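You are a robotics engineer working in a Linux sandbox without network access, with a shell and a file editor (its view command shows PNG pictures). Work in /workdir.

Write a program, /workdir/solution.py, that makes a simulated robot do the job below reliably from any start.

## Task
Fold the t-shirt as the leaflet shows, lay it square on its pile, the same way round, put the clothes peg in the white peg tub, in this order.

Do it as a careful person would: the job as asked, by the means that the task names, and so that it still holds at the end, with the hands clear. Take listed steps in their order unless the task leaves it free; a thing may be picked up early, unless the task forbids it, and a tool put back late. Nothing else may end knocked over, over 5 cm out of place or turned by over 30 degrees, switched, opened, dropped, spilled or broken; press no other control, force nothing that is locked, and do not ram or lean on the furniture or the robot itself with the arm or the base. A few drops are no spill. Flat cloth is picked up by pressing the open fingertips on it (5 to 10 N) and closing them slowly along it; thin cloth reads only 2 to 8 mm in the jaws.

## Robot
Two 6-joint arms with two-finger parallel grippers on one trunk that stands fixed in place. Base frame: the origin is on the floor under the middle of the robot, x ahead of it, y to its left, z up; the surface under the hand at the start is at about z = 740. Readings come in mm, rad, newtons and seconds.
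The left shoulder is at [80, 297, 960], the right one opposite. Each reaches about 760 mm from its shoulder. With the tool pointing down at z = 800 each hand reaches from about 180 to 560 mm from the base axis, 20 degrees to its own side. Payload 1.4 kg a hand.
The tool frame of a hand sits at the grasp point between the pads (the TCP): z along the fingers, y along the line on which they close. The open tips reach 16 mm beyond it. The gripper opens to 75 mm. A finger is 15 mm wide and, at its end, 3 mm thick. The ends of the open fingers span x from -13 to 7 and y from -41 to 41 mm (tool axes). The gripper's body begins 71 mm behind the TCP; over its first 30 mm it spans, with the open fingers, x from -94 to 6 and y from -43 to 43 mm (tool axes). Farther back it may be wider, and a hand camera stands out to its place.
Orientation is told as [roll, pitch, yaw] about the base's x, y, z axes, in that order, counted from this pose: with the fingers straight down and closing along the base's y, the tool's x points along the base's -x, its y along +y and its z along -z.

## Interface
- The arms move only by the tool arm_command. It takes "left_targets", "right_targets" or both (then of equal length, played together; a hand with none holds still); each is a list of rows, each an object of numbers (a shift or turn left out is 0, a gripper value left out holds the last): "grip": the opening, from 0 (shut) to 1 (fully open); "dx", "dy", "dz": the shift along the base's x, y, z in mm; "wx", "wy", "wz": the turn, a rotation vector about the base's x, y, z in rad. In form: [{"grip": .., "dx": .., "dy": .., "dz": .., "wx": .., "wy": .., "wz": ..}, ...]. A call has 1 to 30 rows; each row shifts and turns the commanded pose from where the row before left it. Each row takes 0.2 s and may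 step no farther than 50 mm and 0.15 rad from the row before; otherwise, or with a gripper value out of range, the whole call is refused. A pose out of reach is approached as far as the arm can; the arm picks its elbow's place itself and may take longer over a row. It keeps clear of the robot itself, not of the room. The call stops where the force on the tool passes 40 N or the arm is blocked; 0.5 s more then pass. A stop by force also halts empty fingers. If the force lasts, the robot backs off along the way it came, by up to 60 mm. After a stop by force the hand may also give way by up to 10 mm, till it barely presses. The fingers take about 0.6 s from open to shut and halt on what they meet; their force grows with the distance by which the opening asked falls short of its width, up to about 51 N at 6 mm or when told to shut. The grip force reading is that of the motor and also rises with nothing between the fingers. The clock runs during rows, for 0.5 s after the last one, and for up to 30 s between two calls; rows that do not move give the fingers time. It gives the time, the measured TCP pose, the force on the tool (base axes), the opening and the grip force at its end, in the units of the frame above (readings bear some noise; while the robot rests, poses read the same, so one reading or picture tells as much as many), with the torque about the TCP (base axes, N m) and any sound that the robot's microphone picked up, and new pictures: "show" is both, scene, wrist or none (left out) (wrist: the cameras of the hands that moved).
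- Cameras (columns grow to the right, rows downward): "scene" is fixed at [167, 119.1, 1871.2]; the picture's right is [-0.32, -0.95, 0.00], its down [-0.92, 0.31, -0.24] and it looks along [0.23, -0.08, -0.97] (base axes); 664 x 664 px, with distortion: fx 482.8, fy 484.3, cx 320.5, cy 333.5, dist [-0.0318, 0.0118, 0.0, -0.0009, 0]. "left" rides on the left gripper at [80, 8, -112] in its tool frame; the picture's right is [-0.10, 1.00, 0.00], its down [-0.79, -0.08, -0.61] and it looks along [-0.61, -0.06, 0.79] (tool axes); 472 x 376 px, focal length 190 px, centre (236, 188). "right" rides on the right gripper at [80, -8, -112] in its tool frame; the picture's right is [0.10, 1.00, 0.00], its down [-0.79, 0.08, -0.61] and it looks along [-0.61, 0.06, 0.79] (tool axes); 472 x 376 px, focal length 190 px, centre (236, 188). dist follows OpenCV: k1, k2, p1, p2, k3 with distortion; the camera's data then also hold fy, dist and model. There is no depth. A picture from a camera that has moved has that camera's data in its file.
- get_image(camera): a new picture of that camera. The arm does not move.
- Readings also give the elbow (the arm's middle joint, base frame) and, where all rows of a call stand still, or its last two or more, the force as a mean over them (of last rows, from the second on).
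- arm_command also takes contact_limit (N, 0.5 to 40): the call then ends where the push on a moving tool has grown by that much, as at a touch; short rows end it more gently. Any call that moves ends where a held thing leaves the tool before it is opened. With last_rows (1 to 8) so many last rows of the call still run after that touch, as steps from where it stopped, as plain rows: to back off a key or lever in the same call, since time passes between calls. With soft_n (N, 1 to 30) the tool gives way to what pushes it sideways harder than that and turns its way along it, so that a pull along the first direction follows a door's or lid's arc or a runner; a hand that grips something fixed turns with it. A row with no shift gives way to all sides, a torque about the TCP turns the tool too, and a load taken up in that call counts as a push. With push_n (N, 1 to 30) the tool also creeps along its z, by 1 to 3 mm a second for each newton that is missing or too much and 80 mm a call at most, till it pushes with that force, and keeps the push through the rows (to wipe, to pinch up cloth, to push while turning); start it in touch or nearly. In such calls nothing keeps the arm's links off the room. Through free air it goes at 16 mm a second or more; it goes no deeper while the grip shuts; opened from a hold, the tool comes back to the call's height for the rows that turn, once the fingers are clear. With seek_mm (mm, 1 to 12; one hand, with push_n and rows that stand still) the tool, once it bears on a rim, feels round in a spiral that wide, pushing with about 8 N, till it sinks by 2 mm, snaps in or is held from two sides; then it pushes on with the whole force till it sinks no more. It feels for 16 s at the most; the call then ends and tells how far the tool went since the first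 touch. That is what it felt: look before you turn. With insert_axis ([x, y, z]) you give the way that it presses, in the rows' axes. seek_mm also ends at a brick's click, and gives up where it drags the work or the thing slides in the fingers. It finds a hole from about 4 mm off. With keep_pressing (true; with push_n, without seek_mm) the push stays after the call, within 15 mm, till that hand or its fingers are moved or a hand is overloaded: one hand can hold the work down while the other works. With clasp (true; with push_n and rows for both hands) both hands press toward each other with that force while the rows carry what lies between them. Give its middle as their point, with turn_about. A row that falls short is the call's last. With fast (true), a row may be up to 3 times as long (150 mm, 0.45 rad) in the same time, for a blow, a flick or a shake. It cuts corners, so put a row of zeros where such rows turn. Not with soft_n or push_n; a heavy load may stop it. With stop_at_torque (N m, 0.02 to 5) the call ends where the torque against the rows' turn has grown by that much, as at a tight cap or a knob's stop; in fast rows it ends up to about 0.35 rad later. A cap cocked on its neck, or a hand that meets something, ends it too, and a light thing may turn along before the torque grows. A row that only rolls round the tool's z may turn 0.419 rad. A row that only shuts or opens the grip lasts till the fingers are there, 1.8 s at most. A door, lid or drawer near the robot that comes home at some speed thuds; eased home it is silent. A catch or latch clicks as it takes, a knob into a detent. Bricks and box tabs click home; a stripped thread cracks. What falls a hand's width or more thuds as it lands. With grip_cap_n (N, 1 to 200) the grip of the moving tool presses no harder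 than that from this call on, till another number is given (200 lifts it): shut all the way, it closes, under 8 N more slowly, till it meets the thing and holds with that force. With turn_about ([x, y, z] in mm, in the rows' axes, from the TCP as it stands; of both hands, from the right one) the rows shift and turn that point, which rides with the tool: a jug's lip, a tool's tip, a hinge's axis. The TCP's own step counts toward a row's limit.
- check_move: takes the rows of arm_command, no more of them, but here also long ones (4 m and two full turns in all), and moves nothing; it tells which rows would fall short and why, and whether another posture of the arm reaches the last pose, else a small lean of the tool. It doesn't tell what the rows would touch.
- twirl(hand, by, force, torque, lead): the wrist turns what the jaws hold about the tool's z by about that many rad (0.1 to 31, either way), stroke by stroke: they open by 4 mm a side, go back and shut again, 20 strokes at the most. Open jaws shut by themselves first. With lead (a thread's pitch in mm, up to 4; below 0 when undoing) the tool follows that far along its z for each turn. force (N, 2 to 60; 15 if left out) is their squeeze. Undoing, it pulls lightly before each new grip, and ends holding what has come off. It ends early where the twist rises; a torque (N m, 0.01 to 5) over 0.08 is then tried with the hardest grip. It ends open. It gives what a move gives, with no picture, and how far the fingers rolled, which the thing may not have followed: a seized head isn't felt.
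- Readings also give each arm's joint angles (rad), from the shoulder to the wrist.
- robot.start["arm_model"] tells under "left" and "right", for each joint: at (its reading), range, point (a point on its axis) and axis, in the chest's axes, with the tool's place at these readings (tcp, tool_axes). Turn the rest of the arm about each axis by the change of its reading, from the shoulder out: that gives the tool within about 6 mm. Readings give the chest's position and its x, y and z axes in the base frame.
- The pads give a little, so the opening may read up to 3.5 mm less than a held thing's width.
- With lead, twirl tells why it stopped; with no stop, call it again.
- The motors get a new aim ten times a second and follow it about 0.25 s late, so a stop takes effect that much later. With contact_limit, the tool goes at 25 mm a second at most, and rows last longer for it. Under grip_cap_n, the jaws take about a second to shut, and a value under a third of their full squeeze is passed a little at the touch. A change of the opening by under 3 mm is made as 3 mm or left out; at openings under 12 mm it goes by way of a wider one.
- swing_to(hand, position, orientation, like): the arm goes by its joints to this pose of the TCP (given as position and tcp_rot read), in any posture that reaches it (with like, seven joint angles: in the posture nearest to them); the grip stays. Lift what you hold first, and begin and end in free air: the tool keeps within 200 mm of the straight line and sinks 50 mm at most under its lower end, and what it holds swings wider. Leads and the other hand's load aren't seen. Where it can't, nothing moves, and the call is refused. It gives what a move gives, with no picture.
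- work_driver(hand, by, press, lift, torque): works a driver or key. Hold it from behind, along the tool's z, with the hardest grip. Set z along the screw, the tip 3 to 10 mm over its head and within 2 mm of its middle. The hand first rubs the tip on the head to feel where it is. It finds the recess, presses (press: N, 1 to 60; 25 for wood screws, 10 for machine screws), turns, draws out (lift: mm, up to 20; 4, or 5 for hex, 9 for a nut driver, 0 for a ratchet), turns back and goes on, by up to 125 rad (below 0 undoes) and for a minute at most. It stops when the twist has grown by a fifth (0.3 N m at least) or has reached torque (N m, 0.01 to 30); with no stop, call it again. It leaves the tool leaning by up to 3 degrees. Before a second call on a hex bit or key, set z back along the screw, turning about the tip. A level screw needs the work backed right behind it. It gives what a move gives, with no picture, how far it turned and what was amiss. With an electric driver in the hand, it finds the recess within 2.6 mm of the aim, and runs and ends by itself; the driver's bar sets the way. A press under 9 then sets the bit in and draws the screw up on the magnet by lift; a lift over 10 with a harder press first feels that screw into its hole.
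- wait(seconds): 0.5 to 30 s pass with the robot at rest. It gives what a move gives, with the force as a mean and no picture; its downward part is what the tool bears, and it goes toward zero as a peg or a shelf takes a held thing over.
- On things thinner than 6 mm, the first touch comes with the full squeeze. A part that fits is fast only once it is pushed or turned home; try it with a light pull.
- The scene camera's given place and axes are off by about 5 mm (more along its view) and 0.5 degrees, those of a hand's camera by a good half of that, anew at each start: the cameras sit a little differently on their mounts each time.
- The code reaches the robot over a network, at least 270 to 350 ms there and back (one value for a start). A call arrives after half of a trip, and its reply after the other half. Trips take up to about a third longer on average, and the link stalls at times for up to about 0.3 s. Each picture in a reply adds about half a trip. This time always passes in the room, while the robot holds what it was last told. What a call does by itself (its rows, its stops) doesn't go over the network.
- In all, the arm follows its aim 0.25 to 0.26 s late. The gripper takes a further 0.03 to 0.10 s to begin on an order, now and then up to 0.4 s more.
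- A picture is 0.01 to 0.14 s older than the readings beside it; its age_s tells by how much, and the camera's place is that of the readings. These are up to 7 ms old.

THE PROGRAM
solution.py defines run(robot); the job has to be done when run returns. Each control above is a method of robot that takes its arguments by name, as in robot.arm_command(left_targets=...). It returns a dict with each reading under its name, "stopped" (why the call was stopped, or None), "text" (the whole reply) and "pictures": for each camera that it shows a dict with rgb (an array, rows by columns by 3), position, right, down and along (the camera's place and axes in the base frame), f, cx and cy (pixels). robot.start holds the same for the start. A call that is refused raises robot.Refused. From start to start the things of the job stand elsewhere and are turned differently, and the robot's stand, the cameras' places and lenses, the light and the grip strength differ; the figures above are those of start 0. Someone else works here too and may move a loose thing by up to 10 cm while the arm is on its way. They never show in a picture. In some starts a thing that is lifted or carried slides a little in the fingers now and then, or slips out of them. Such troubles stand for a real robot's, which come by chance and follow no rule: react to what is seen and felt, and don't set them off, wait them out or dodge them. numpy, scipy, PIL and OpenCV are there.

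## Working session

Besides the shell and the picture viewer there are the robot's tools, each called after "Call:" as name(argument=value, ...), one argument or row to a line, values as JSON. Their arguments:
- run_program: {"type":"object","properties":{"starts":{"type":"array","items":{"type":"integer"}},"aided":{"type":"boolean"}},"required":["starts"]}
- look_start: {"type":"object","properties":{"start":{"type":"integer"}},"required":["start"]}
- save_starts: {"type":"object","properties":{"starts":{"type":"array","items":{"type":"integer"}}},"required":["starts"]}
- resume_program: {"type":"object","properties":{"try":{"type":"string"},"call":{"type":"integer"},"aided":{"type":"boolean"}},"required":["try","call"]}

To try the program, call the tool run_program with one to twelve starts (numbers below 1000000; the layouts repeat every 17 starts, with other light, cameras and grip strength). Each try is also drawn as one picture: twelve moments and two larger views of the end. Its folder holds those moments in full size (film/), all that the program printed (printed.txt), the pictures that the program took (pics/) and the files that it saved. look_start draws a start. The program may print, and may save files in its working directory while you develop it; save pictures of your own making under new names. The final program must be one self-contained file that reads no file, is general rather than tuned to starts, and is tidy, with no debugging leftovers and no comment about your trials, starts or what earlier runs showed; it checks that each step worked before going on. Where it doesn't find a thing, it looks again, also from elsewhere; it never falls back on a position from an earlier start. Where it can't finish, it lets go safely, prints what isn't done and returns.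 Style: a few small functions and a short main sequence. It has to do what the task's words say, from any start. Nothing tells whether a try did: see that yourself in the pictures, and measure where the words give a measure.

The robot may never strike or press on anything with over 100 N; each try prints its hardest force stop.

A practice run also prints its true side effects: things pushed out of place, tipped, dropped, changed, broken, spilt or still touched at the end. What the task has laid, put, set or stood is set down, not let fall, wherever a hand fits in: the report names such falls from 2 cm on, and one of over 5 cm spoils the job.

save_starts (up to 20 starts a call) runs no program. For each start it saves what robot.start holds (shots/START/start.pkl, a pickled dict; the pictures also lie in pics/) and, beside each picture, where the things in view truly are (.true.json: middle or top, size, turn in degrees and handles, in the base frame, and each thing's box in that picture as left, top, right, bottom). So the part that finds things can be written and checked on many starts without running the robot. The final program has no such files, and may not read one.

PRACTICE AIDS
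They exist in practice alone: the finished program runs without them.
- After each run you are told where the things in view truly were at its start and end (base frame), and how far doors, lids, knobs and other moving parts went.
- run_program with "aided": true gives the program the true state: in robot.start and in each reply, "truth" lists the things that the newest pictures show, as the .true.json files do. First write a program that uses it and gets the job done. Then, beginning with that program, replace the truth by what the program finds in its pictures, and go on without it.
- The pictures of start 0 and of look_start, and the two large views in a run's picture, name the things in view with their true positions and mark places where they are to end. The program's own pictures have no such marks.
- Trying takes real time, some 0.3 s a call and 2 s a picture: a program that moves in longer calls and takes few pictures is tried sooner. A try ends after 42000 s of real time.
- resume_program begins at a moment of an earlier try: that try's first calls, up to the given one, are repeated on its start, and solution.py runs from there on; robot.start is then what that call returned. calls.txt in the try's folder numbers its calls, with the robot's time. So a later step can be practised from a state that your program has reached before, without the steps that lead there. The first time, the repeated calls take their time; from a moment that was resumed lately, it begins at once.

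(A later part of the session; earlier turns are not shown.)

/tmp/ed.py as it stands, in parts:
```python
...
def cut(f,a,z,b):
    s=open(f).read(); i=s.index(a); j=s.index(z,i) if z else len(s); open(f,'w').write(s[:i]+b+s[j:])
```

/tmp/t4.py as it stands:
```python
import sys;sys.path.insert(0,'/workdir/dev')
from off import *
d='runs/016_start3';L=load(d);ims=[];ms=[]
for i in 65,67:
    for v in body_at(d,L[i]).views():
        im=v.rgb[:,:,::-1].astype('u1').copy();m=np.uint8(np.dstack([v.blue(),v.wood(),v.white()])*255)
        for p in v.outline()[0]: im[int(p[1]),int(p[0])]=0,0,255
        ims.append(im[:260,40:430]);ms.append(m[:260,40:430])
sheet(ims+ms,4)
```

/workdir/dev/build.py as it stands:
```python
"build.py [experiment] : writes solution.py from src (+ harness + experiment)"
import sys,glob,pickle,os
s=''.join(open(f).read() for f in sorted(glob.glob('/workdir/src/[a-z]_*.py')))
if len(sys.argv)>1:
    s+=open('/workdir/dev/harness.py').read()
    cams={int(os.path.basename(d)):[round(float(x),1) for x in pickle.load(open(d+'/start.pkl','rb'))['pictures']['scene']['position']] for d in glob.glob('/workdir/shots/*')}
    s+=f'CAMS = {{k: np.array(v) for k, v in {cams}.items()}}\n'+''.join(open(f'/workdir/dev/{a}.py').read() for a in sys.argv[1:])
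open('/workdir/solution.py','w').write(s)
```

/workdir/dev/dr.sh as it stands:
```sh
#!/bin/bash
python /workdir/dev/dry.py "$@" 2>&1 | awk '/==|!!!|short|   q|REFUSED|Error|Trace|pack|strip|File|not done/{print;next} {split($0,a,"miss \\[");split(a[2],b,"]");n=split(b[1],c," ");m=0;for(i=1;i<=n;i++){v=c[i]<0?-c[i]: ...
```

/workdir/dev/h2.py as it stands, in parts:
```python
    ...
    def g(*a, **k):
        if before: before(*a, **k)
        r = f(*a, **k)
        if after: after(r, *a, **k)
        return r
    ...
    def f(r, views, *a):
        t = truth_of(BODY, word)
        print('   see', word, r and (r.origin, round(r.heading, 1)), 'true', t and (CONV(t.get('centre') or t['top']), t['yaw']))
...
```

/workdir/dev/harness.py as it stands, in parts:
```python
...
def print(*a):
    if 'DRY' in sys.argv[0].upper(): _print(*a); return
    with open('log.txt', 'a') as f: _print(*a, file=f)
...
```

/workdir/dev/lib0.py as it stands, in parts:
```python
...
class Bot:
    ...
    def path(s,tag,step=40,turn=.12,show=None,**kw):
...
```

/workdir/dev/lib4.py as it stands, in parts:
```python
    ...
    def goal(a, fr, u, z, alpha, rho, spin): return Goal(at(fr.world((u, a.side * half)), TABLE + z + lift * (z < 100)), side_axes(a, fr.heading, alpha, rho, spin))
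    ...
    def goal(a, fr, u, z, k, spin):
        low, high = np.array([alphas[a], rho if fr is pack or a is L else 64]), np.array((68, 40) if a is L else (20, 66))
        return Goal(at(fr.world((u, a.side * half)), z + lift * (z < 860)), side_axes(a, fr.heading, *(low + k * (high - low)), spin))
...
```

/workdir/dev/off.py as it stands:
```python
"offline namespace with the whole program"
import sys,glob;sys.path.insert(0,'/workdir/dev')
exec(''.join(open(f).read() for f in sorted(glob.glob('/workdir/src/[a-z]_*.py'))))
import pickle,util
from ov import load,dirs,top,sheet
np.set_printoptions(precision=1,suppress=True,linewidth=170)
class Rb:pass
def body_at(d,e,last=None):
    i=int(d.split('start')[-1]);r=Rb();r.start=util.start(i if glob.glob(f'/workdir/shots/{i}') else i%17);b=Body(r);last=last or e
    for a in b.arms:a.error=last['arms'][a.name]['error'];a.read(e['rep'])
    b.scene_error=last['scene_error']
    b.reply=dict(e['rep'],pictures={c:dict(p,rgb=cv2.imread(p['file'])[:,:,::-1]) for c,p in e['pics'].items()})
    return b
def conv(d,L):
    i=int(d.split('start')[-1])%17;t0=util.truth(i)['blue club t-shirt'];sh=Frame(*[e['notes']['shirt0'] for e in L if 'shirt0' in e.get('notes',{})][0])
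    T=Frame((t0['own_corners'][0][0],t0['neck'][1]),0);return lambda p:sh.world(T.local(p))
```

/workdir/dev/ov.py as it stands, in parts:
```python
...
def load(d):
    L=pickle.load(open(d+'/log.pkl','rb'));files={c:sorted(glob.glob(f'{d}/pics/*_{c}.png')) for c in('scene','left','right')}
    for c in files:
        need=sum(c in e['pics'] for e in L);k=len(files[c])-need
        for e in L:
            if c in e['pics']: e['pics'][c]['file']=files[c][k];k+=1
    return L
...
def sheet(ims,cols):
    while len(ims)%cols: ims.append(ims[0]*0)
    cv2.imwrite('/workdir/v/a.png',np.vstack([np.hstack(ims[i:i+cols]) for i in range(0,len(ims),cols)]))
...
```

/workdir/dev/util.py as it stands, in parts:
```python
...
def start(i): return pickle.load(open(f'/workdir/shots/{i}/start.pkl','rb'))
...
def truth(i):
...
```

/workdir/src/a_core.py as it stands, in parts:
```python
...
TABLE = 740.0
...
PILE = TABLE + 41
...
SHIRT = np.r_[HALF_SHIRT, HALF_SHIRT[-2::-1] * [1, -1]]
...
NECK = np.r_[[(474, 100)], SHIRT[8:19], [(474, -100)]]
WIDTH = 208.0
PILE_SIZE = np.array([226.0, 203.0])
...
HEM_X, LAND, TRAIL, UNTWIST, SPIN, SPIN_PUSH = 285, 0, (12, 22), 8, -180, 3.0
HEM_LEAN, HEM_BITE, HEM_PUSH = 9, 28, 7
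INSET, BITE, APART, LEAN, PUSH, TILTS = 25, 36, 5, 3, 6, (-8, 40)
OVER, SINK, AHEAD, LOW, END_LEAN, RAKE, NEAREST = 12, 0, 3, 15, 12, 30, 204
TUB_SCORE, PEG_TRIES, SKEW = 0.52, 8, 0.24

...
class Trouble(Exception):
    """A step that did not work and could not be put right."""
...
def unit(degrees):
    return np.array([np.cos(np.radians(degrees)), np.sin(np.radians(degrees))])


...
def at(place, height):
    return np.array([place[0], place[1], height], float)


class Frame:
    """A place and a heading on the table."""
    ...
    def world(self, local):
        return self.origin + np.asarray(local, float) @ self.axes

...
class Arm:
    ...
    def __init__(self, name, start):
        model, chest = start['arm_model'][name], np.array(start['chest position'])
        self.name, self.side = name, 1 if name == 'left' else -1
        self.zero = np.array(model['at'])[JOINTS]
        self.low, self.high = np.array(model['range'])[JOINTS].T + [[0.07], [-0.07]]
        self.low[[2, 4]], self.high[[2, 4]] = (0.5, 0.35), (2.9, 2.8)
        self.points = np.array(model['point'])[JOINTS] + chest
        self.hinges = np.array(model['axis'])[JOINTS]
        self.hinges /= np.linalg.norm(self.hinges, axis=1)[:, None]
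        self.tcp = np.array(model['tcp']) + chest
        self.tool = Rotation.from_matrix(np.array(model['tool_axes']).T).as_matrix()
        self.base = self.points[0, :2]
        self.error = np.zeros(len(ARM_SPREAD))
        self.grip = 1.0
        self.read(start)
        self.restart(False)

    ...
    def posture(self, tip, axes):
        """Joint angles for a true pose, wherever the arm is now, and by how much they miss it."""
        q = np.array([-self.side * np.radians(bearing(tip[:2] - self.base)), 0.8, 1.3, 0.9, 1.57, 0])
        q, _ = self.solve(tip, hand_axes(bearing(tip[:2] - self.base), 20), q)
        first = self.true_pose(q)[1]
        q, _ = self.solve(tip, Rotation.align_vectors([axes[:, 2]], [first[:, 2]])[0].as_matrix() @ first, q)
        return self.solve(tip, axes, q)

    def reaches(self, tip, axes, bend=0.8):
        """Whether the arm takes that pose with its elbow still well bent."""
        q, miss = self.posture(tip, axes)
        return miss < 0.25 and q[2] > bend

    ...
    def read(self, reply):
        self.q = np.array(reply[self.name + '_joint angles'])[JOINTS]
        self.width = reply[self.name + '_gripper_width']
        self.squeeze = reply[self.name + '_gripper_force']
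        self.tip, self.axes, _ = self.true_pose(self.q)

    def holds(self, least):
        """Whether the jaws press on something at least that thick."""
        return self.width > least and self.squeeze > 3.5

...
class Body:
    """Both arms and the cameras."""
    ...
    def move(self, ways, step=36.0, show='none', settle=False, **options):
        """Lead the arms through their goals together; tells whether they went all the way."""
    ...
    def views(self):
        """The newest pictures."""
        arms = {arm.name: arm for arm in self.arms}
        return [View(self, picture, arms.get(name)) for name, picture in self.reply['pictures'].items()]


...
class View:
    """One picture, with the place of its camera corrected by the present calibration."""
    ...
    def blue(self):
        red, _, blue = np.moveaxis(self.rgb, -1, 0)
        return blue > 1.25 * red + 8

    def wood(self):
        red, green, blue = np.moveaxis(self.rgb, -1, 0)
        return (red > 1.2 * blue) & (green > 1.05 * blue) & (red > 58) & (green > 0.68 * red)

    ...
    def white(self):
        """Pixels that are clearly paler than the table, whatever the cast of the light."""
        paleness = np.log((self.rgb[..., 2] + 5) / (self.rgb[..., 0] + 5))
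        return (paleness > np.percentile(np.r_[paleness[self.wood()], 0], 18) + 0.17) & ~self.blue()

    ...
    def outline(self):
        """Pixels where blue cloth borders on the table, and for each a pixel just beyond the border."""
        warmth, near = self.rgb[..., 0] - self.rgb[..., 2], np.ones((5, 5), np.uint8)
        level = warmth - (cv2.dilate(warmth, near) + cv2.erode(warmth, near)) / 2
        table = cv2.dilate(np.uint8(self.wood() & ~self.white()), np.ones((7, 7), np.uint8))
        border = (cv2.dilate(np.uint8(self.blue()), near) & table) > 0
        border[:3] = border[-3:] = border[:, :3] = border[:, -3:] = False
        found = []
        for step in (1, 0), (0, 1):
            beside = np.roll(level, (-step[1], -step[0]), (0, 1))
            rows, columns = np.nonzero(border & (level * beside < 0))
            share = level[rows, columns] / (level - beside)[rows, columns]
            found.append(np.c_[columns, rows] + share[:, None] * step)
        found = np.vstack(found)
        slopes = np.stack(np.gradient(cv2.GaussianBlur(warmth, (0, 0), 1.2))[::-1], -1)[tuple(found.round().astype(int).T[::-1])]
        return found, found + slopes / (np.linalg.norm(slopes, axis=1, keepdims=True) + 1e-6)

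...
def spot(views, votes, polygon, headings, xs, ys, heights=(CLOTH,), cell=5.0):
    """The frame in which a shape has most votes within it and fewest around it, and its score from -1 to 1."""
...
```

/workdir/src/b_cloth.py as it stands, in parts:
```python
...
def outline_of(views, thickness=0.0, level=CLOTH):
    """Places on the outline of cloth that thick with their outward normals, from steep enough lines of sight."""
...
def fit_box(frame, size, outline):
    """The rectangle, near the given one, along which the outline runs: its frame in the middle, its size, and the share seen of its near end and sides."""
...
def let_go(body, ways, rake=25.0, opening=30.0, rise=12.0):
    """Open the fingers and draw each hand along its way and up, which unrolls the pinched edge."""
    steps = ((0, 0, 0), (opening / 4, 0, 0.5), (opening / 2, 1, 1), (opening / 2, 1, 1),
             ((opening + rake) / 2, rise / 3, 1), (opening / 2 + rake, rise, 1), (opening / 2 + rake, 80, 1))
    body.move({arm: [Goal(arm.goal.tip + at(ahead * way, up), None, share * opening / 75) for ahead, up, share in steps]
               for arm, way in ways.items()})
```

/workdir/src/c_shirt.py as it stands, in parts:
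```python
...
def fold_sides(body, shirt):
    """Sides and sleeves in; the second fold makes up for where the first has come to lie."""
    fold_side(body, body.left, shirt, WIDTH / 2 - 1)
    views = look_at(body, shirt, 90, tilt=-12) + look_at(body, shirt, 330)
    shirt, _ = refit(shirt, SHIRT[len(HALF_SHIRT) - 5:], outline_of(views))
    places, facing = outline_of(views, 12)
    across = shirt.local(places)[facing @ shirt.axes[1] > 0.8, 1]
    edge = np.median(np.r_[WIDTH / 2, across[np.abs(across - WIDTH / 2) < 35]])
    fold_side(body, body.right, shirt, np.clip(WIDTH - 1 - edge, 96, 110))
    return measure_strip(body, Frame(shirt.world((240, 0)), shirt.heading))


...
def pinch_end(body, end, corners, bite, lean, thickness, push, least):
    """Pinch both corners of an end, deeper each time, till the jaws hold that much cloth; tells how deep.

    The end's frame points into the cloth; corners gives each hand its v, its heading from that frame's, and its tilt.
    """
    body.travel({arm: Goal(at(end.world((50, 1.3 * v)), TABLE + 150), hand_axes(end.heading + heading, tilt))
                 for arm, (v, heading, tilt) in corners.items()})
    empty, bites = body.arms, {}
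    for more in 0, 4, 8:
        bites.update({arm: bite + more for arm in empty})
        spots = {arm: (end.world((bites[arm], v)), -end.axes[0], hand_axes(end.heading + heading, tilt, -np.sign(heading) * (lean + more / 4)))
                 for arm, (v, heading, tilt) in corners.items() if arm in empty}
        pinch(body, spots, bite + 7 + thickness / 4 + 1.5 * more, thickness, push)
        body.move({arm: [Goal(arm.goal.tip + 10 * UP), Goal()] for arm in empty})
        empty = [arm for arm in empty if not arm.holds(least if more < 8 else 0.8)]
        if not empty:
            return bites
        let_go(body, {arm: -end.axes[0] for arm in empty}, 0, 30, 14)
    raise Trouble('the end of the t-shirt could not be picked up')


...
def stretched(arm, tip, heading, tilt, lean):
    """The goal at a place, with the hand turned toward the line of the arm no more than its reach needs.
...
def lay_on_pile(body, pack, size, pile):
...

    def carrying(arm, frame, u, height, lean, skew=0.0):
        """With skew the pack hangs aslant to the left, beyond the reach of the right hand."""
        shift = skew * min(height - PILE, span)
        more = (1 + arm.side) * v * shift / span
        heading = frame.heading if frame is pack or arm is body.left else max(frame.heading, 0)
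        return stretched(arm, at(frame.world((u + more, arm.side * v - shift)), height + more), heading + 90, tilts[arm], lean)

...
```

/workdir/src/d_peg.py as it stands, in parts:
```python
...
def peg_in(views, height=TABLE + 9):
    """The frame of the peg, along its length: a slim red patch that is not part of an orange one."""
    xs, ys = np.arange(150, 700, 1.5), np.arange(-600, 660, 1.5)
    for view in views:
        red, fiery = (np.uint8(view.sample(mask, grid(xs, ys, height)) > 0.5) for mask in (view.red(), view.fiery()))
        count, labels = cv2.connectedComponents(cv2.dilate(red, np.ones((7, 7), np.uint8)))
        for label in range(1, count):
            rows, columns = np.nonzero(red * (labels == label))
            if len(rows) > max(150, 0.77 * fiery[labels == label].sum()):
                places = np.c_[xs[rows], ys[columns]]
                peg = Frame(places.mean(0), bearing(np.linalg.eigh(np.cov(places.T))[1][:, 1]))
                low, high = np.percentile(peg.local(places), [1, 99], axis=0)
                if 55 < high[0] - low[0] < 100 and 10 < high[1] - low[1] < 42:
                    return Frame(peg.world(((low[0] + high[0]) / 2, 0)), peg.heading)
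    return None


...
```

```bash
cd /workdir && cat dev/ed.py && cat > /tmp/e.py <<'E'
import sys;sys.path.insert(0,'/workdir/dev')
import re
def sub(f,a,b):
    s=open(f).read();assert s.count(a)==1,(f,a,s.count(a));open(f,'w').write(s.replace(a,b))
A,B,C,D=('src/'+n+'.py' for n in('a_core','b_cloth','c_shirt','d_peg'))
sub(A,"""        table = cv2.dilate(np.uint8(self.wood() & ~self.white()), np.ones((7, 7), np.uint8))
        border = (cv2.dilate(np.uint8(self.blue()), near) & table) > 0
""","""        table = np.uint8(self.wood() & ~self.white())
        shadow = cv2.dilate(table, np.ones((21, 21), np.uint8)) & (self.rgb[..., 0] > 1.3 * self.rgb[..., 2] + 3) & (self.rgb[..., 0] < 60)
        border = (cv2.dilate(np.uint8(self.blue()), near) & cv2.dilate(table | shadow, np.ones((7, 7), np.uint8))) > 0
""")
E
python /tmp/e.py; python /tmp/t4.py; cat > /tmp/t6.py <<'E'
import sys;sys.path.insert(0,'/workdir/dev')
from off import *
d='runs/016_start3';L=load(d);views=[];fr=Frame((402,43),-7)
for i in 65,66,67,68:
    views+=body_at(d,L[i]).views();f,size,seen=fit_box(fr,(240,208),outline_of(views,18));print(f.origin,f.heading,size,seen)
E
python /tmp/t6.py
```

```text
def sub(f,a,b):
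    s=open(f).read(); assert s.count(a)==1,(f,a,s.count(a)); open(f,'w').write(s.replace(a,b))
def cut(f,a,z,b):
    s=open(f).read(); i=s.index(a); j=s.index(z,i) if z else len(s); open(f,'w').write(s[:i]+b+s[j:])
[397.   39.5] -3.0732278270152924 [221.8 221.1] 0.625
[402.   39.1] -2.717963985323146 [231.5 221.2] 0.875
[401.1  39.4] -3.1663551839896087 [229.6 219.2] 0.75
[401.5  39.4] -2.95674146213266 [230.3 219.5] 0.75
```

View /workdir/v/a.png

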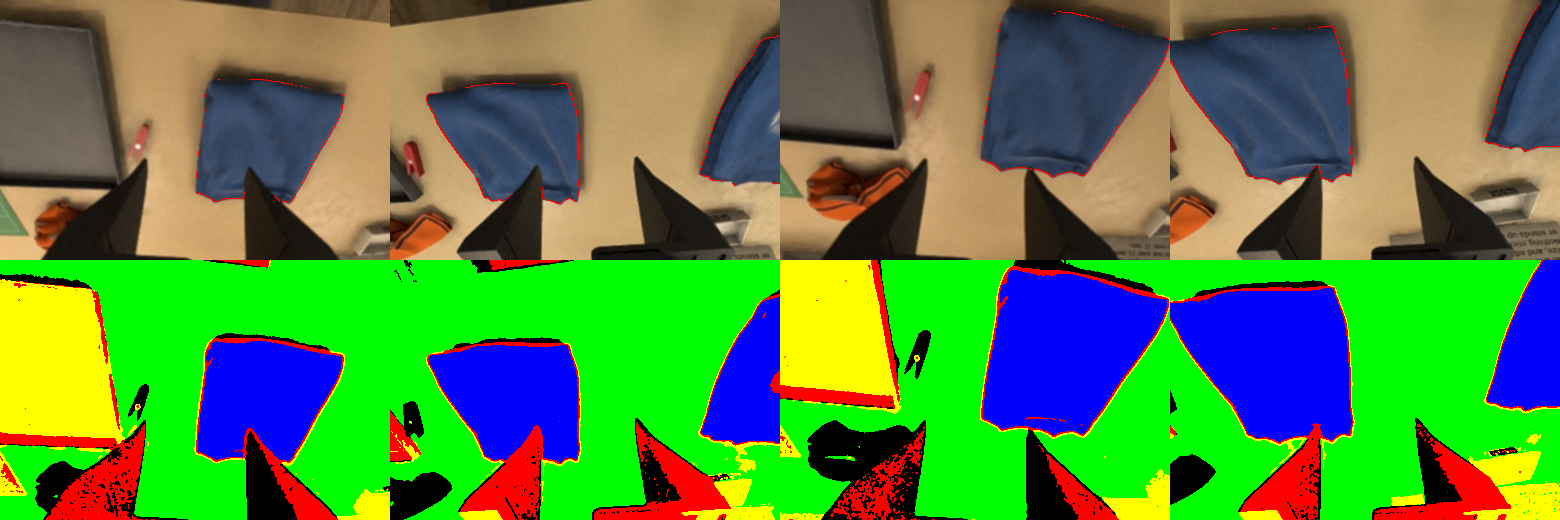

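Call:
save_starts(
  starts=[20,22,23,24,26,27,28,30,31,32,33,37,40,18,21,25,29,34,36,47],
)

```text
shots/20: start.pkl, pics/000_scene.true.json, pics/000_right.true.json, pics/000_left.true.json
shots/22: start.pkl, pics/000_scene.true.json, pics/000_right.true.json, pics/000_left.true.json
shots/23: start.pkl, pics/000_scene.true.json, pics/000_right.true.json, pics/000_left.true.json
shots/24: start.pkl, pics/000_scene.true.json, pics/000_right.true.json, pics/000_left.true.json
shots/26: start.pkl, pics/000_scene.true.json, pics/000_right.true.json, pics/000_left.true.json
shots/27: start.pkl, pics/000_scene.true.json, pics/000_right.true.json, pics/000_left.true.json
shots/28: start.pkl, pics/000_scene.true.json, pics/000_right.true.json, pics/000_left.true.json
shots/30: start.pkl, pics/000_scene.true.json, pics/000_right.true.json, pics/000_left.true.json
shots/31: start.pkl, pics/000_scene.true.json, pics/000_right.true.json, pics/000_left.true.json
shots/32: start.pkl, pics/000_scene.true.json, pics/000_right.true.json, pics/000_left.true.json
shots/33: start.pkl, pics/000_scene.true.json, pics/000_right.true.json, pics/000_left.true.json
shots/37: start.pkl, pics/000_scene.true.json, pics/000_right.true.json, pics/000_left.true.json
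shots/40: start.pkl, pics/000_scene.true.json, pics/000_right.true.json, pics/000_left.true.json
shots/18: start.pkl, pics/000_scene.true.json, pics/000_right.true.json, pics/000_left.true.json
shots/21: start.pkl, pics/000_scene.true.json, pics/000_right.true.json, pics/000_left.true.json
shots/25: start.pkl, pics/000_scene.true.json, pics/000_right.true.json, pics/000_left.true.json
shots/29: start.pkl, pics/000_scene.true.json, pics/000_right.true.json, pics/000_left.true.json
shots/34: start.pkl, pics/000_scene.true.json, pics/000_right.true.json, pics/000_left.true.json
shots/36: start.pkl, pics/000_scene.true.json, pics/000_right.true.json, pics/000_left.true.json
shots/47: start.pkl, pics/000_scene.true.json, pics/000_right.true.json, pics/000_left.true.json
```

```bash
cd /workdir && cat > /tmp/t7.py <<'E'
import sys;sys.path.insert(0,'/workdir/dev')
from off import *
ims=[]
for i in [20, 22, 23, 24, 26, 27, 28, 30, 31, 32, 33, 37, 40, 18, 21, 25, 29, 34, 36, 47]:
    t=util.truth(i);s=util.start(i);r=Rb();r.start=s;b=Body(r);vs=b.views()
    sh,sc=spot(vs, View.cloth_votes, SHIRT, (0, -8, 8), (110, 350), (-330, 330))
    f=lambda k:(t[k].get('centre') or t[k]['top'])[:2]+[t[k]['yaw']] if k in t else None
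    print(i,i%17,'shirt',t['blue club t-shirt']['own_corners'][0][0],t['blue club t-shirt']['neck'][1],'found',sh.origin,round(sc,2),'pile',f('pile'),'peg',[f(k) for k in t if 'clothes' in k],'cam',np.round(s['pictures']['scene']['position']),round(s['pictures']['scene']['f']))
    im=cv2.resize(s['pictures']['scene']['rgb'][:,:,::-1],(320,320),interpolation=cv2.INTER_AREA);cv2.putText(im,str(i),(3,18),0,.6,(0,0,255),2);ims.append(im)
sheet(ims,5)
E
python /tmp/t7.py
```

```text
20 3 shirt 224.0 80.0 found [220.  80.] 0.82 pile [375.0, 496.0, -92.0] peg [[397.0, -182.0, -24.0]] cam [ 202.   36. 1818.] 711
22 5 shirt 174.0 30.0 found [175.  35.] 0.72 pile [316.0, 416.0, -93.0] peg [[405.0, -200.0, -17.0]] cam [ 245.   26. 1787.] 672
23 6 shirt 174.0 80.0 found [175.  80.] 0.72 pile [309.0, 500.0, -88.0] peg [[346.0, -184.0, 1.0]] cam [ 104.  120. 1819.] 648
24 7 shirt 174.0 -120.0 found [ 170. -130.] 0.74 pile [374.0, 308.0, -89.0] peg [[346.0, -375.0, -15.0]] cam [ 113.   93. 1804.] 653
26 9 shirt 174.0 -70.0 found [185. -70.] 0.8 pile [369.0, 339.0, -84.0] peg [[323.0, -333.0, -2.0]] cam [  76.   66. 2172.] 744
27 10 shirt 174.0 30.0 found [180.  25.] 0.8 pile [319.0, 402.0, -86.0] peg [[322.0, -224.0, 3.0]] cam [  92.  183. 2177.] 720
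28 11 shirt 174.0 -20.0 found [175. -20.] 0.82 pile [378.0, 400.0, -88.0] peg [[399.0, -231.0, -13.0]] cam [ 149.  194. 1776.] 503
30 13 shirt 174.0 30.0 found [170.  30.] 0.77 pile [378.0, 459.0, -92.0] peg [[290.0, -190.0, -1.0]] cam [  28.  257. 1788.] 513
31 14 shirt 174.0 80.0 found [170.  90.] 0.74 pile [333.0, 454.0, -81.0] peg [[327.0, -169.0, 9.0]] cam [  29.   36. 2146.] 764
32 15 shirt 174.0 30.0 found [170.  55.] 0.65 pile [316.0, 404.0, -97.0] peg [[316.0, -231.0, -27.0]] cam [-228.  730. 1376.] 494
33 16 shirt 174.0 -70.0 found [175. -70.] 0.81 pile [359.0, 338.0, -83.0] peg [[341.0, -282.0, 16.0]] cam [ -25.  192. 2104.] 881
37 3 shirt 224.0 80.0 found [215.  85.] 0.79 pile [375.0, 496.0, -92.0] peg [[397.0, -182.0, -24.0]] cam [ 260.   31. 1830.] 742
40 6 shirt 174.0 80.0 found [175.  80.] 0.85 pile [309.0, 500.0, -88.0] peg [[346.0, -184.0, 1.0]] cam [ 120.  148. 1826.] 619
18 1 shirt 174.0 -70.0 found [185. -70.] 0.68 pile [363.0, 326.0, -76.0] peg [[291.0, -291.0, 9.0]] cam [ 110.  277. 1794.] 492
21 4 shirt 174.0 -20.0 found [195. -25.] 0.69 pile [363.0, 389.0, -83.0] peg [[379.0, -260.0, 11.0]] cam [ -68. 1032. 2220.] 881
25 8 shirt 174.0 -70.0 found [175. -65.] 0.76 pile [383.0, 349.0, -88.0] peg [[333.0, -308.0, 8.0]] cam [ 189.  138. 1834.] 652
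29 12 shirt 174.0 -120.0 found [ 175. -115.] 0.85 pile [360.0, 295.0, -82.0] peg [[305.0, -345.0, 8.0]] cam [ 183.  199. 1822.] 480
34 0 shirt 174.0 30.0 found [185.  30.] 0.74 pile [339.0, 411.0, -88.0] peg [[428.0, -221.0, 5.0]] cam [ -73.  172. 2074.] 789
36 2 shirt 174.0 -20.0 found [180. -15.] 0.72 pile [323.0, 381.0, -100.0] peg [[386.0, -232.0, 17.0]] cam [  13.  192. 2115.] 749
47 13 shirt 174.0 30.0 found [160.  60.] 0.72 pile [378.0, 459.0, -92.0] peg [[290.0, -190.0, -1.0]] cam [ -84.  105. 2125.] 881
```

View /workdir/v/a.png

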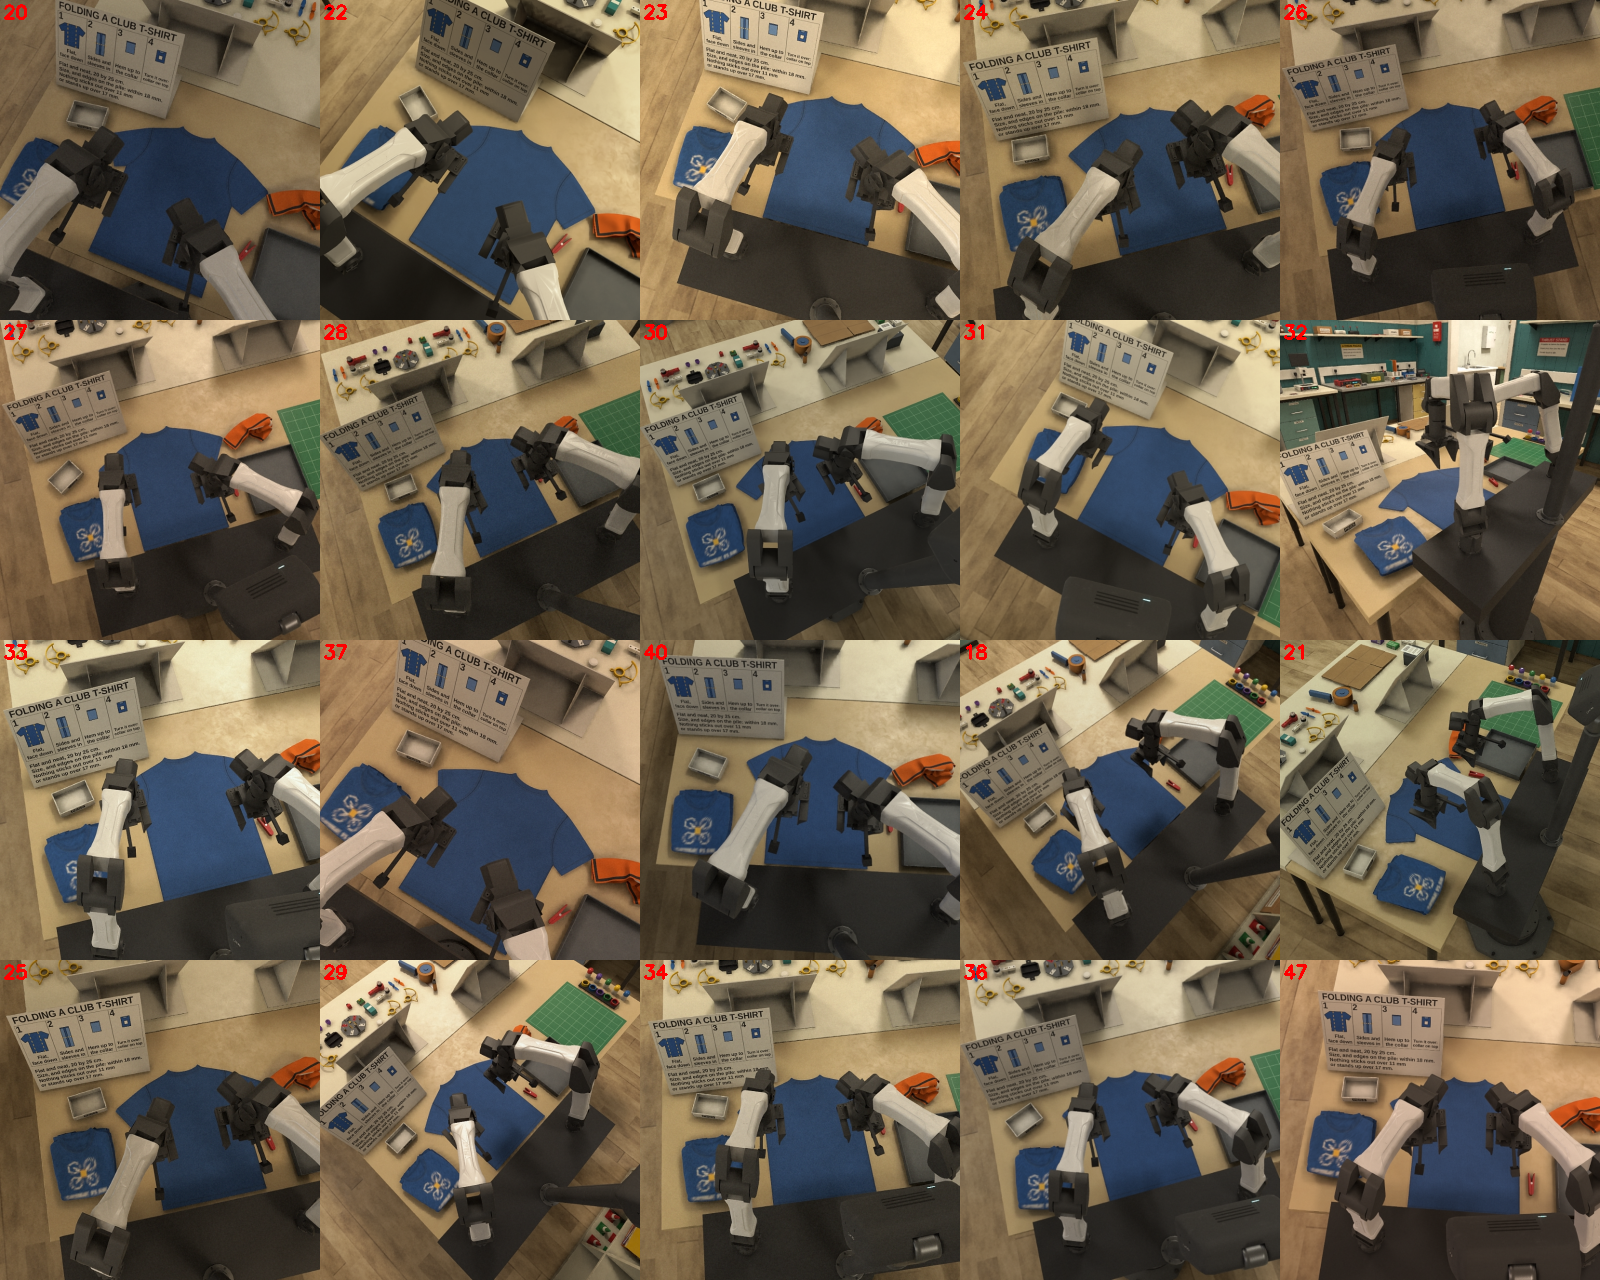

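```bash
cd /workdir && cat > /tmp/e.py <<'E'
import sys;sys.path.insert(0,'/workdir/dev')
from ed import *
A,B,C,D=('src/'+n+'.py' for n in('a_core','b_cloth','c_shirt','d_peg'))
sub(A,"WIDTH = 208.0","WIDTH = 199.0")
sub(A,"HEM_LEAN, HEM_BITE, HEM_PUSH = 9, 28, 7","HEM_LEAN, HEM_BITE, HEM_PUSH = 13, 28, 7")
sub(A,"= 25, 36, 5, 3, 6, (-8, 40)","= 18, 34, 4, 0, 7, (-8, 40)")
sub(A,"OVER, SINK, AHEAD, LOW, END_LEAN, RAKE, NEAREST = 12, 0, 3, 15, 12, 30, 204","OVER, SINK, AHEAD, LOW, END_LEAN, RAKE, RISE, NEAREST, TWIST = -6, 0.05, 0, 14, 6, 14, 16, 204, 3")
sub(A,"TUB_SCORE, PEG_TRIES, SKEW = 0.52, 8, 0.24","TUB_SCORE, PEG_TRIES = 0.52, 8")
sub(A,"(0.5, 0.35), (2.9, 2.8)","(0.42, 0.35), (2.9, 2.8)")
sub(C,"np.clip(WIDTH - 1 - edge, 96, 110)","np.clip(WIDTH - 1 - edge, WIDTH / 2 - 6, WIDTH / 2 + 6)")
sub(C,"arm.holds(least if more < 8 else 0.8)","arm.holds(0.8 if more else least)")
sub(D,"55 < high[0] - low[0] < 100","42 < high[0] - low[0] < 100")
cut(C,"    def carrying(",None,'''    def carrying(arm, frame, u, v_shift, height, lean):
        heading = frame.heading if frame is pack or arm is body.left else max(frame.heading, 0)
        return stretched(arm, at(frame.world((u - arm.side * TWIST, arm.side * v + v_shift)), height), heading + 90, tilts[arm], lean)

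    def lead(frame, steps, **options):
        body.move({arm: [carrying(arm, frame, *step) for step in steps] for arm in body.arms}, **options)
        if not all(arm.holds(0.8) for arm in body.arms):
            raise Trouble('the t-shirt slipped out of the fingers')

    top = PILE + span + 42
    for short in range(0, 41, 2):                          # the far edge of the pile may be beyond the right hand
        over, aside = (far + OVER, 0) + short * unit(208)
        if body.right.reaches(*carrying(body.right, pile, over, aside, top - 25, -35)[:2], 0.48):
            break
    way = (8, TABLE + 50, 0), (40, TABLE + 130, -5), (85, TABLE + 205, -20), (95, top, -35)
    lead(pack, [(span - size[0] / 2 - back, 0, height, lean) for back, height, lean in way], step=36)
    lead(pile, [(over - 5, aside, top, -35)] * 2, step=36)
    way = (0, 1.07 - SINK), (0.06, 0.93 - SINK), (0.38, 0.72 - SINK), (0.68, 0.48 - SINK / 2), (0.88, 0.26)
    lead(pile, [(over + back * (far - span - over), (1 - back) * aside, PILE + up * span, back * (END_LEAN + 35) - 35) for back, up in way],
         step=30, settle=True)
    for back, height in (7, LOW + 14), (0, LOW):
        lead(pile, [(far - span + back, 0, PILE + height, END_LEAN)], step=12, settle=True)
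    room = min(arm.goal.tip[0] for arm in body.arms) - NEAREST
    let_go(body, {arm: -pile.axes[0] for arm in body.arms}, np.clip(room - 13, 0, RAKE), 26, RISE)
''')
s=open('dev/x7.py').read();i=s.index('def pat')
open('dev/x7.py','w').write('''VAR = {22: dict(RAKE=30, RISE=24), 26: dict(RAKE=30, RISE=24), 28: dict(RAKE=30, RISE=24, BITE=30), 37: dict(RAKE=30, RISE=24, BITE=30, INSET=14),
       40: dict(BITE=38, OVER=-14), 33: dict(BITE=30, OVER=4), 32: dict(BITE=38, OVER=-14)}
'''+s[i:])
E
python /tmp/e.py && cat dev/dry.py | head -90 && python dev/build.py h2 x7 && (dev/dr.sh 20 > /tmp/d20 & dev/dr.sh 32 > /tmp/d32; wait; cat /tmp/d20 /tmp/d32)
```

```text
"kinematic dry run with a flat synthetic picture"
import sys,importlib.util
sys.path.insert(0,'/workdir/dev')
from kin import *
from fit0 import POLY
class Fake:
    class Refused(Exception):pass
    def __init__(s,i):
        s.start=start(i); T=truth(i); s.start['truth']=list(T.values()); s.k={h:Kin(s.start['arm_model'][h]) for h in('left','right')}
        s.q={h:s.k[h].at.copy() for h in s.k}; s.c={h:s.k[h].fk(s.q[h]) for h in s.k}; s.t=0; s.g={h:1 for h in s.k}
        import re;PILES=eval(re.search(r'PILES = (\{.*?\})',open('/workdir/dev/h2.py').read(),re.S).group(1));s.pile=PILES[i]
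        u=T.get('peg tub') or T['white peg tub'];s.tub=(*(u.get('centre') or u['top'])[:2],u['yaw']);s.peg=(*T['clothes peg']['centre'][:2],T['clothes peg']['yaw']);s.held=None
        t=T['blue club t-shirt'];s.org=np.array([t['own_corners'][0][0],t['neck'][1]]);s.paint([POLY+s.org])
        s.mount={h:(s.c[h][1].T@(s.start['pictures'][h]['position']-s.c[h][0]),Rm(s.start['pictures'][h])@s.c[h][1]) for h in s.k}
        s.start['pictures']={c:s.pic(c) for c in('scene','left','right')}
    def paint(s,polys):
        s.tex=np.full((1200,1800,3),(215,180,130),'u1')
        for p in polys: cv2.fillPoly(s.tex,[((p+[0,900])[:,::-1]*16).round().astype('i4')],(50,90,150),cv2.LINE_AA,4)
    def things(s,p,uv,d,img):
        def rect(z,pose,u0,u1,w,col):
            G=(p['position']+d*((z-p['position'][2])/np.minimum(d[:,2:],-.01)))[:,:2]-pose[:2];a=np.radians(pose[2]);u=G@[np.cos(a),np.sin(a)];v=G@[-np.sin(a),np.cos(a)]
            img.reshape(-1,3)[(u>u0)&(u<u1)&(abs(v)<w)]=col
        for z in 744,758,772: rect(z,s.tub,-62,62,42,(235,225,215))
        if not s.held: rect(749,s.peg,-37,37,10,(170,30,30))
        rect(772,s.pile,-112,112,101,(50,90,150));rect(781,s.pile,-75,-5,35,(235,225,215))
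    def pic(s,c):
        p=dict(s.start['pictures'][c])
        if c!='scene':
            P,R=s.k[c].fk(s.q[c]);p['position']=P+R@s.mount[c][0];p['right'],p['down'],p['along']=s.mount[c][1]@R.T
        h,w=p['rgb'].shape[:2];uv=np.stack(np.meshgrid(np.arange(w),np.arange(h)),-1).reshape(-1,2)
        d=ray(p,uv);G=p['position']+d*((742-p['position'][2])/np.minimum(d[:,2:],-.01));G=G.reshape(h,w,3).astype('f4')
        p['rgb']=cv2.remap(s.tex,G[...,1]+900,G[...,0],cv2.INTER_LINEAR)
        s.things(p,uv,d,p['rgb'])
        if c!='scene':p['rgb'][200:]=40
        return p
    def arm_command(s,**a):
        n=0;moved=[]
        for h in s.k:
            worst=0
            for r in a.get(h+'_targets',[]):
                d=np.array([r.get(k,0) for k in('dx','dy','dz')]);w=np.array([r.get(k,0) for k in('wx','wy','wz')])
                m=3 if a.get('fast') else 1
                assert np.linalg.norm(d)<=50.01*m and np.linalg.norm(w)<=.1501*m,(d,w)
                s.g[h]=r.get('grip',s.g[h]); assert 0<=s.g[h]<=1
                s.c[h]=(s.c[h][0]+d,Rot.from_rotvec(w).as_matrix()@s.c[h][1])
                q,e=s.k[h].ik(*s.c[h],s.q[h]);worst=max(worst,e)
                fr=np.radians([0.42,1.4,.85,.85,.77,.85]);s.q[h]=np.clip(s.q[h],q-fr,q+fr)
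                P,R=s.k[h].fk(s.q[h])
                if s.g[h]<.03 and not s.held and np.linalg.norm(P-[*s.peg[:2],760])<25: s.held=h
                if s.held==h and s.g[h]>.1: s.held=None;s.peg=(*(P+16*R[:,2])[:2],np.degrees(np.arctan2(R[1,0],R[0,0])));print('   q peg set',s.peg,P,'tub',s.tub)
            n=max(n,len(a.get(h+'_targets',[])))
            if h+'_targets' in a: moved.append(h)
            if worst>2: print('   !!!',h,'short by',round(worst),s.q[h])
        assert 1<=n<=30
        s.t+=.2*n+.9
        cams={'both':['scene']+moved,'scene':['scene'],'wrist':moved}.get(a.get('show'),[])
        o=dict(t=s.t,stopped=None,text='',pictures={c:s.pic(c) for c in cams},truth=s.start['truth'])
        for h in s.k:
            p,R=s.k[h].fk(s.q[h])
            o.update({h+'_position':p.tolist(),h+'_tcp_rot':Rot.from_matrix(R@R0).as_euler('xyz').tolist(),h+'_contact_force':[0,0,0],h+'_gripper_width':max(20 if s.held==h else 6,75*s.g[h]),h+'_gripper_force':50*(s.g[h]<.03),h+'_joint angles':np.insert(s.q[h],2,0).tolist()})
        return o
if __name__=='__main__':
    import os;os.chdir('/tmp')
    sp=importlib.util.spec_from_file_location('s','/workdir/solution.py');m=importlib.util.module_from_spec(sp);sp.loader.exec_module(m)
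    for i in sys.argv[1:]: print('== start',i);f=Fake(int(i));m.run(f);print('== time',f.t)
== start 20
Traceback (most recent call last):
  File "/workdir/dev/dry.py", line 65, in <module>
    for i in sys.argv[1:]: print('== start',i);f=Fake(int(i));m.run(f);print('== time',f.t)
  File "/workdir/dev/dry.py", line 11, in __init__
KeyError: 20
== start 32
Traceback (most recent call last):
  File "/workdir/dev/dry.py", line 65, in <module>
    for i in sys.argv[1:]: print('== start',i);f=Fake(int(i));m.run(f);print('== time',f.t)
  File "/workdir/dev/dry.py", line 11, in __init__
KeyError: 32
```

```bash
cd /workdir && sed -i 's/s.pile=PILES\[i\]/s.pile=PILES[i%17]/; s/^        s.start=start(i); T=truth(i);/        s.start=start(i); T={**truth(i%17),**truth(i)};/' dev/dry.py && (dev/dr.sh 20 23 > /tmp/d20 & dev/dr.sh 32 30 > /tmp/d32; wait; cat /tmp/d20 /tmp/d32); python dev/dry.py 20 2>&1 | grep -E " lead| let_go" | tail -12 | cut -c1-120
```

```text
== start 20
   strip [463.4  79.7] -0.0 [480.9 209.4]
   strip [525.1   9.9] -0.0 [481.7 209.3]
   pack [463.3   9.9] -0.0 [234.1 209.4]
 59 swivel    t=172.9 T=7639 l tip [456.9  13.1 737.1] miss [ -6.4   3.1 -10.9] F [0, 0, 0] w 75.0 0 
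   pack [362.5  15.6] -17.1 [226.7 209.2]
   q peg set (np.float64(335.6614465768126), np.float64(17.629663681388024), np.float64(-179.99573434469255)) [335.7  17.7 758.9] tub (632.0, 454.0, -82.0)
   q peg set (np.float64(631.3395709521355), np.float64(450.5081968941526), np.float64(-79.96543418564389)) [625.7 449.5 762.2] tub (632.0, 454.0, -82.0)
== time 324.0000000000001
== start 23
   strip [413.6  80.1] 0.0 [480.2 209.2]
   strip [524.4  10.3] -0.0 [481.6 209.2]
   pack [462.1  10.6] 0.0 [234.1 209.4]
172 swivel    t=171.3 T=7676 l tip [455.6  13.7 737.1] miss [ -6.4   3.1 -10.9] F [0, 0, 0] w 75.0 0 
   pack [362.2  15.8] -17.1 [226.6 209.1]
   q peg set (np.float64(335.93210219351516), np.float64(17.383031692702573), np.float64(179.997571458343)) [336.   17.5 759.1] tub (533.0, 503.0, -107.0)
   q peg set (np.float64(531.5888231450965), np.float64(500.175717244615), np.float64(-106.93223540208334)) [528.4 501.2 764. ] tub (533.0, 503.0, -107.0)
== time 321.70000000000016
== start 32
   strip [412.2  32.6] 0.0 [481.3 209.4]
   strip [525.   11.5] 0.0 [482.7 209.2]
   pack [461.8  13.7] 0.2 [234.7 209.4]
 59 swivel    t=170.9 T=7640 l tip [455.3  16.8 737.2] miss [ -6.5   3.1 -10.8] F [0, 0, 0] w 75.0 0 
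   pack [361.4  17. ] -17.1 [226.6 209.2]
   q peg set (np.float64(336.8028227111724), np.float64(16.16668250620709), np.float64(179.9911057537631)) [336.8  16.3 759. ] tub (544.0, 477.0, -80.0)
   q peg set (np.float64(544.1804782362451), np.float64(473.48098285250455), np.float64(-79.94187592739445)) [542.5 473.2 764.6] tub (544.0, 477.0, -80.0)
== time 316.20000000000016
== start 30
   strip [412.4  31.9] 0.0 [481.3 209.3]
   strip [525.1  11.1] -0.0 [482.4 209.2]
   pack [459.6  12.9] 0.2 [229.7 209.4]
172 swivel    t=170.9 T=7669 l tip [453.1  15.9 737.2] miss [ -6.5   3.  -10.8] F [0, 0, 0] w 75.0 0 
   pack [361.6  16.6] -17.1 [226.7 209.1]
   q peg set (np.float64(336.2990644935759), np.float64(16.963929759748588), np.float64(179.9977930894363)) [336.3  17.  759. ] tub (593.0, 421.0, -88.0)
   q peg set (np.float64(592.0810064841893), np.float64(418.94201674325), np.float64(-89.96849778703695)) [588.  418.9 763.6] tub (593.0, 421.0, -88.0)
== time 319.6000000000002
 73 lead      t=216.2 T=7716 l tip [ 371.5  107.6 1015. ] miss [ 0.1 -0.1 -0.7] F [0, 0, 0] w 6 50 
 73 lead      t=216.2 T=7716 r tip [ 323.8  -67.2 1015.5] miss [ 0.1  0.1 -0.2] F [0, 0, 0] w 6 50 
 74 lead      t=219.9 T=7717 l tip [ 442.4  565.8 1016.5] miss [ 0.1 -0.   0.7] F [0, 0, 0] w 6 50 
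 74 lead      t=219.9 T=7717 r tip [ 442.2  384.4 1015.4] miss [ 0.2  0.  -0.3] F [0, 0, 0] w 6 50 
 75 lead      t=225.4 T=7718 l tip [313.1 585.6 831. ] miss [-0.1 -0.3 -0.1] F [0, 0, 0] w 6 50 
 75 lead      t=225.4 T=7718 r tip [313.2 404.9 832.4] miss [0.3 0.3 1.3] F [0, 0, 0] w 6 50 
 76 lead      t=228.7 T=7719 l tip [301.  589.7 809. ] miss [-0.9  1.3  0. ] F [0, 0, 0] w 6 50 
 76 lead      t=228.7 T=7719 r tip [301.6 407.2 808.9] miss [ 0.   0.1 -0.1] F [0, 0, 0] w 6 50 
 77 lead      t=230.6 T=7719 l tip [294.8 588.6 795. ] miss [-0.1 -0.1 -0. ] F [0, 0, 0] w 6 50 
 77 lead      t=230.6 T=7719 r tip [294.6 407.2 794.8] miss [-0.  -0.1 -0.2] F [0, 0, 0] w 6 50 
 78 let_go    t=233.1 T=7720 l tip [267.9 589.7 875.1] miss [0.1 0.1 0.1] F [0, 0, 0] w 26.0 0 
 78 let_go    t=233.1 T=7720 r tip [267.7 408.2 874.1] miss [ 0.  -0.1 -0.9] F [0, 0, 0] w 26.0 0 
```

```bash
cd /workdir && cat > /tmp/t3.py <<'E'
import sys;sys.path.insert(0,'/workdir/dev')
from off import *
for st in 20,3,6:
  r=Rb();r.start=util.start(st);b=Body(r);a=b.right;print(a.base)
  for R in 775,780,785,788,790,792,794:
    tip=at(a.base+R*unit(60),995);g=stretched(a,tip,90,40,-35);q,m=a.posture(*g[:2]);print(R,q.round(2).tolist(),round(m,2),g.axes[:,2].round(2).tolist())
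E
python /tmp/t3.py
```

```text
[  60.  -299.9]
775 [1.1, 1.32, 0.73, -0.56, 1.62, -1.73] 0.01 [0.49, 0.87, 0.09]
780 [1.1, 1.36, 0.64, -0.52, 1.62, -1.73] 0.01 [0.49, 0.87, 0.09]
785 [1.1, 1.42, 0.53, -0.46, 1.62, -1.73] 0.01 [0.49, 0.87, 0.09]
788 [1.1, 1.46, 0.43, -0.41, 1.62, -1.73] 0.01 [0.49, 0.87, 0.09]
790 [1.1, 1.46, 0.42, -0.39, 1.59, -1.72] 0.81 [0.49, 0.87, 0.09]
792 [1.09, 1.46, 0.42, -0.37, 1.55, -1.72] 1.9 [0.49, 0.87, 0.09]
794 [1.08, 1.45, 0.42, -0.33, 1.52, -1.72] 3.21 [0.49, 0.87, 0.09]
[  59.9 -299.9]
775 [1.1, 1.32, 0.73, -0.56, 1.62, -1.73] 0.01 [0.49, 0.87, 0.09]
780 [1.1, 1.36, 0.64, -0.52, 1.62, -1.73] 0.01 [0.49, 0.87, 0.09]
785 [1.1, 1.42, 0.52, -0.46, 1.62, -1.73] 0.01 [0.49, 0.87, 0.09]
788 [1.1, 1.47, 0.43, -0.41, 1.62, -1.73] 0.01 [0.49, 0.87, 0.09]
790 [1.1, 1.46, 0.42, -0.38, 1.58, -1.72] 0.88 [0.49, 0.87, 0.09]
792 [1.09, 1.46, 0.42, -0.37, 1.54, -1.72] 1.98 [0.49, 0.87, 0.09]
794 [1.08, 1.44, 0.42, -0.32, 1.52, -1.72] 3.38 [0.49, 0.87, 0.09]
[  59.9 -300. ]
775 [1.11, 1.32, 0.73, -0.56, 1.62, -1.73] 0.01 [0.49, 0.87, 0.09]
780 [1.1, 1.36, 0.64, -0.52, 1.62, -1.73] 0.01 [0.49, 0.87, 0.09]
785 [1.1, 1.42, 0.53, -0.46, 1.62, -1.73] 0.01 [0.49, 0.87, 0.09]
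788 [1.1, 1.47, 0.43, -0.41, 1.62, -1.73] 0.01 [0.49, 0.87, 0.09]
790 [1.1, 1.46, 0.42, -0.39, 1.59, -1.72] 0.87 [0.49, 0.87, 0.09]
792 [1.09, 1.46, 0.42, -0.37, 1.55, -1.72] 1.96 [0.49, 0.87, 0.09]
794 [1.08, 1.44, 0.42, -0.33, 1.52, -1.72] 3.31 [0.49, 0.87, 0.09]
```

```bash
cd /workdir && cat > /tmp/e.py <<'E'
import sys;sys.path.insert(0,'/workdir/dev')
from ed import *
A,B,C,D=('src/'+n+'.py' for n in('a_core','b_cloth','c_shirt','d_peg'))
sub(C,"u - arm.side * TWIST","u - (1 + arm.side) * TWIST")
sub(C,"top - 25, -35)[:2], 0.48)","top - 30, -35)[:2], 0.46)")
sub(C,"lead(pile, [(over - 5, aside, top, -35)] * 2, step=36)","lead(pile, [(over - 4, aside, top, -35)] * 2, step=36)")
sub(A,"(0.42, 0.35), (2.9, 2.8)","(0.4, 0.35), (2.9, 2.8)")
sub(A,"= -6, 0.05, 0, 14, 6,","= -6, 0.05, 2, 14, 6,")
E
python /tmp/e.py; python dev/build.py h2 x7 && (dev/dr.sh 37 > /tmp/d20 & python dev/dry.py 20 2>&1 | grep -E " lead| let_go|!!!|Err" | tail -12 | cut -c1-120; wait; cat /tmp/d20)
```

```text
 73 lead      t=216.0 T=7798 l tip [ 368.6  108.5 1015. ] miss [ 0.1 -0.1 -0.7] F [0, 0, 0] w 6 50 
 73 lead      t=216.0 T=7798 r tip [ 321.   -66.3 1015.5] miss [ 0.1  0.1 -0.2] F [0, 0, 0] w 6 50 
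 74 lead      t=219.9 T=7800 l tip [ 444.2  566.6 1016.5] miss [0.1 0.  0.7] F [0, 0, 0] w 6 50 
 74 lead      t=219.9 T=7800 r tip [ 444.   385.3 1015.4] miss [ 0.2  0.  -0.3] F [0, 0, 0] w 6 50 
 75 lead      t=225.4 T=7801 l tip [312.3 585.7 831. ] miss [-0.1 -0.3 -0.1] F [0, 0, 0] w 6 50 
 75 lead      t=225.4 T=7801 r tip [312.4 404.9 832. ] miss [0.2 0.2 0.9] F [0, 0, 0] w 6 50 
 76 lead      t=228.7 T=7802 l tip [299.9 589.5 809.1] miss [-0.9  1.   0.1] F [0, 0, 0] w 6 50 
 76 lead      t=228.7 T=7802 r tip [300.6 407.2 808.9] miss [ 0.   0.1 -0.1] F [0, 0, 0] w 6 50 
 77 lead      t=230.6 T=7803 l tip [293.8 588.6 795. ] miss [-0.1 -0.1 -0. ] F [0, 0, 0] w 6 50 
 77 lead      t=230.6 T=7803 r tip [293.6 407.3 794.8] miss [-0.  -0.1 -0.2] F [0, 0, 0] w 6 50 
 78 let_go    t=233.1 T=7803 l tip [266.9 589.7 875.1] miss [0.1 0.1 0.1] F [0, 0, 0] w 26.0 0 
 78 let_go    t=233.1 T=7803 r tip [266.7 408.2 874.2] miss [ 0.  -0.1 -0.8] F [0, 0, 0] w 26.0 0 
== start 37
   strip [462.4  79.4] 0.0 [481.9 209.4]
   strip [525.6   9.8] -0.0 [482.6 209.3]
   pack [463.8   9.4] -0.0 [234.1 209.5]
 59 swivel    t=173.3 T=7786 l tip [457.3  12.3 737. ] miss [ -6.5   2.9 -11. ] F [0, 0, 0] w 75.0 0 
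   pack [362.   15.4] -17.1 [226.7 209.2]
   q peg set (np.float64(336.115320448188), np.float64(18.126161428758547), np.float64(179.99866277433188)) [336.1  18.2 758.9] tub (632.0, 454.0, -82.0)
   q peg set (np.float64(632.0799513665974), np.float64(450.93221408026835), np.float64(-79.9899794808544)) [626.5 450.  762.8] tub (632.0, 454.0, -82.0)
== time 325.5000000000001
```

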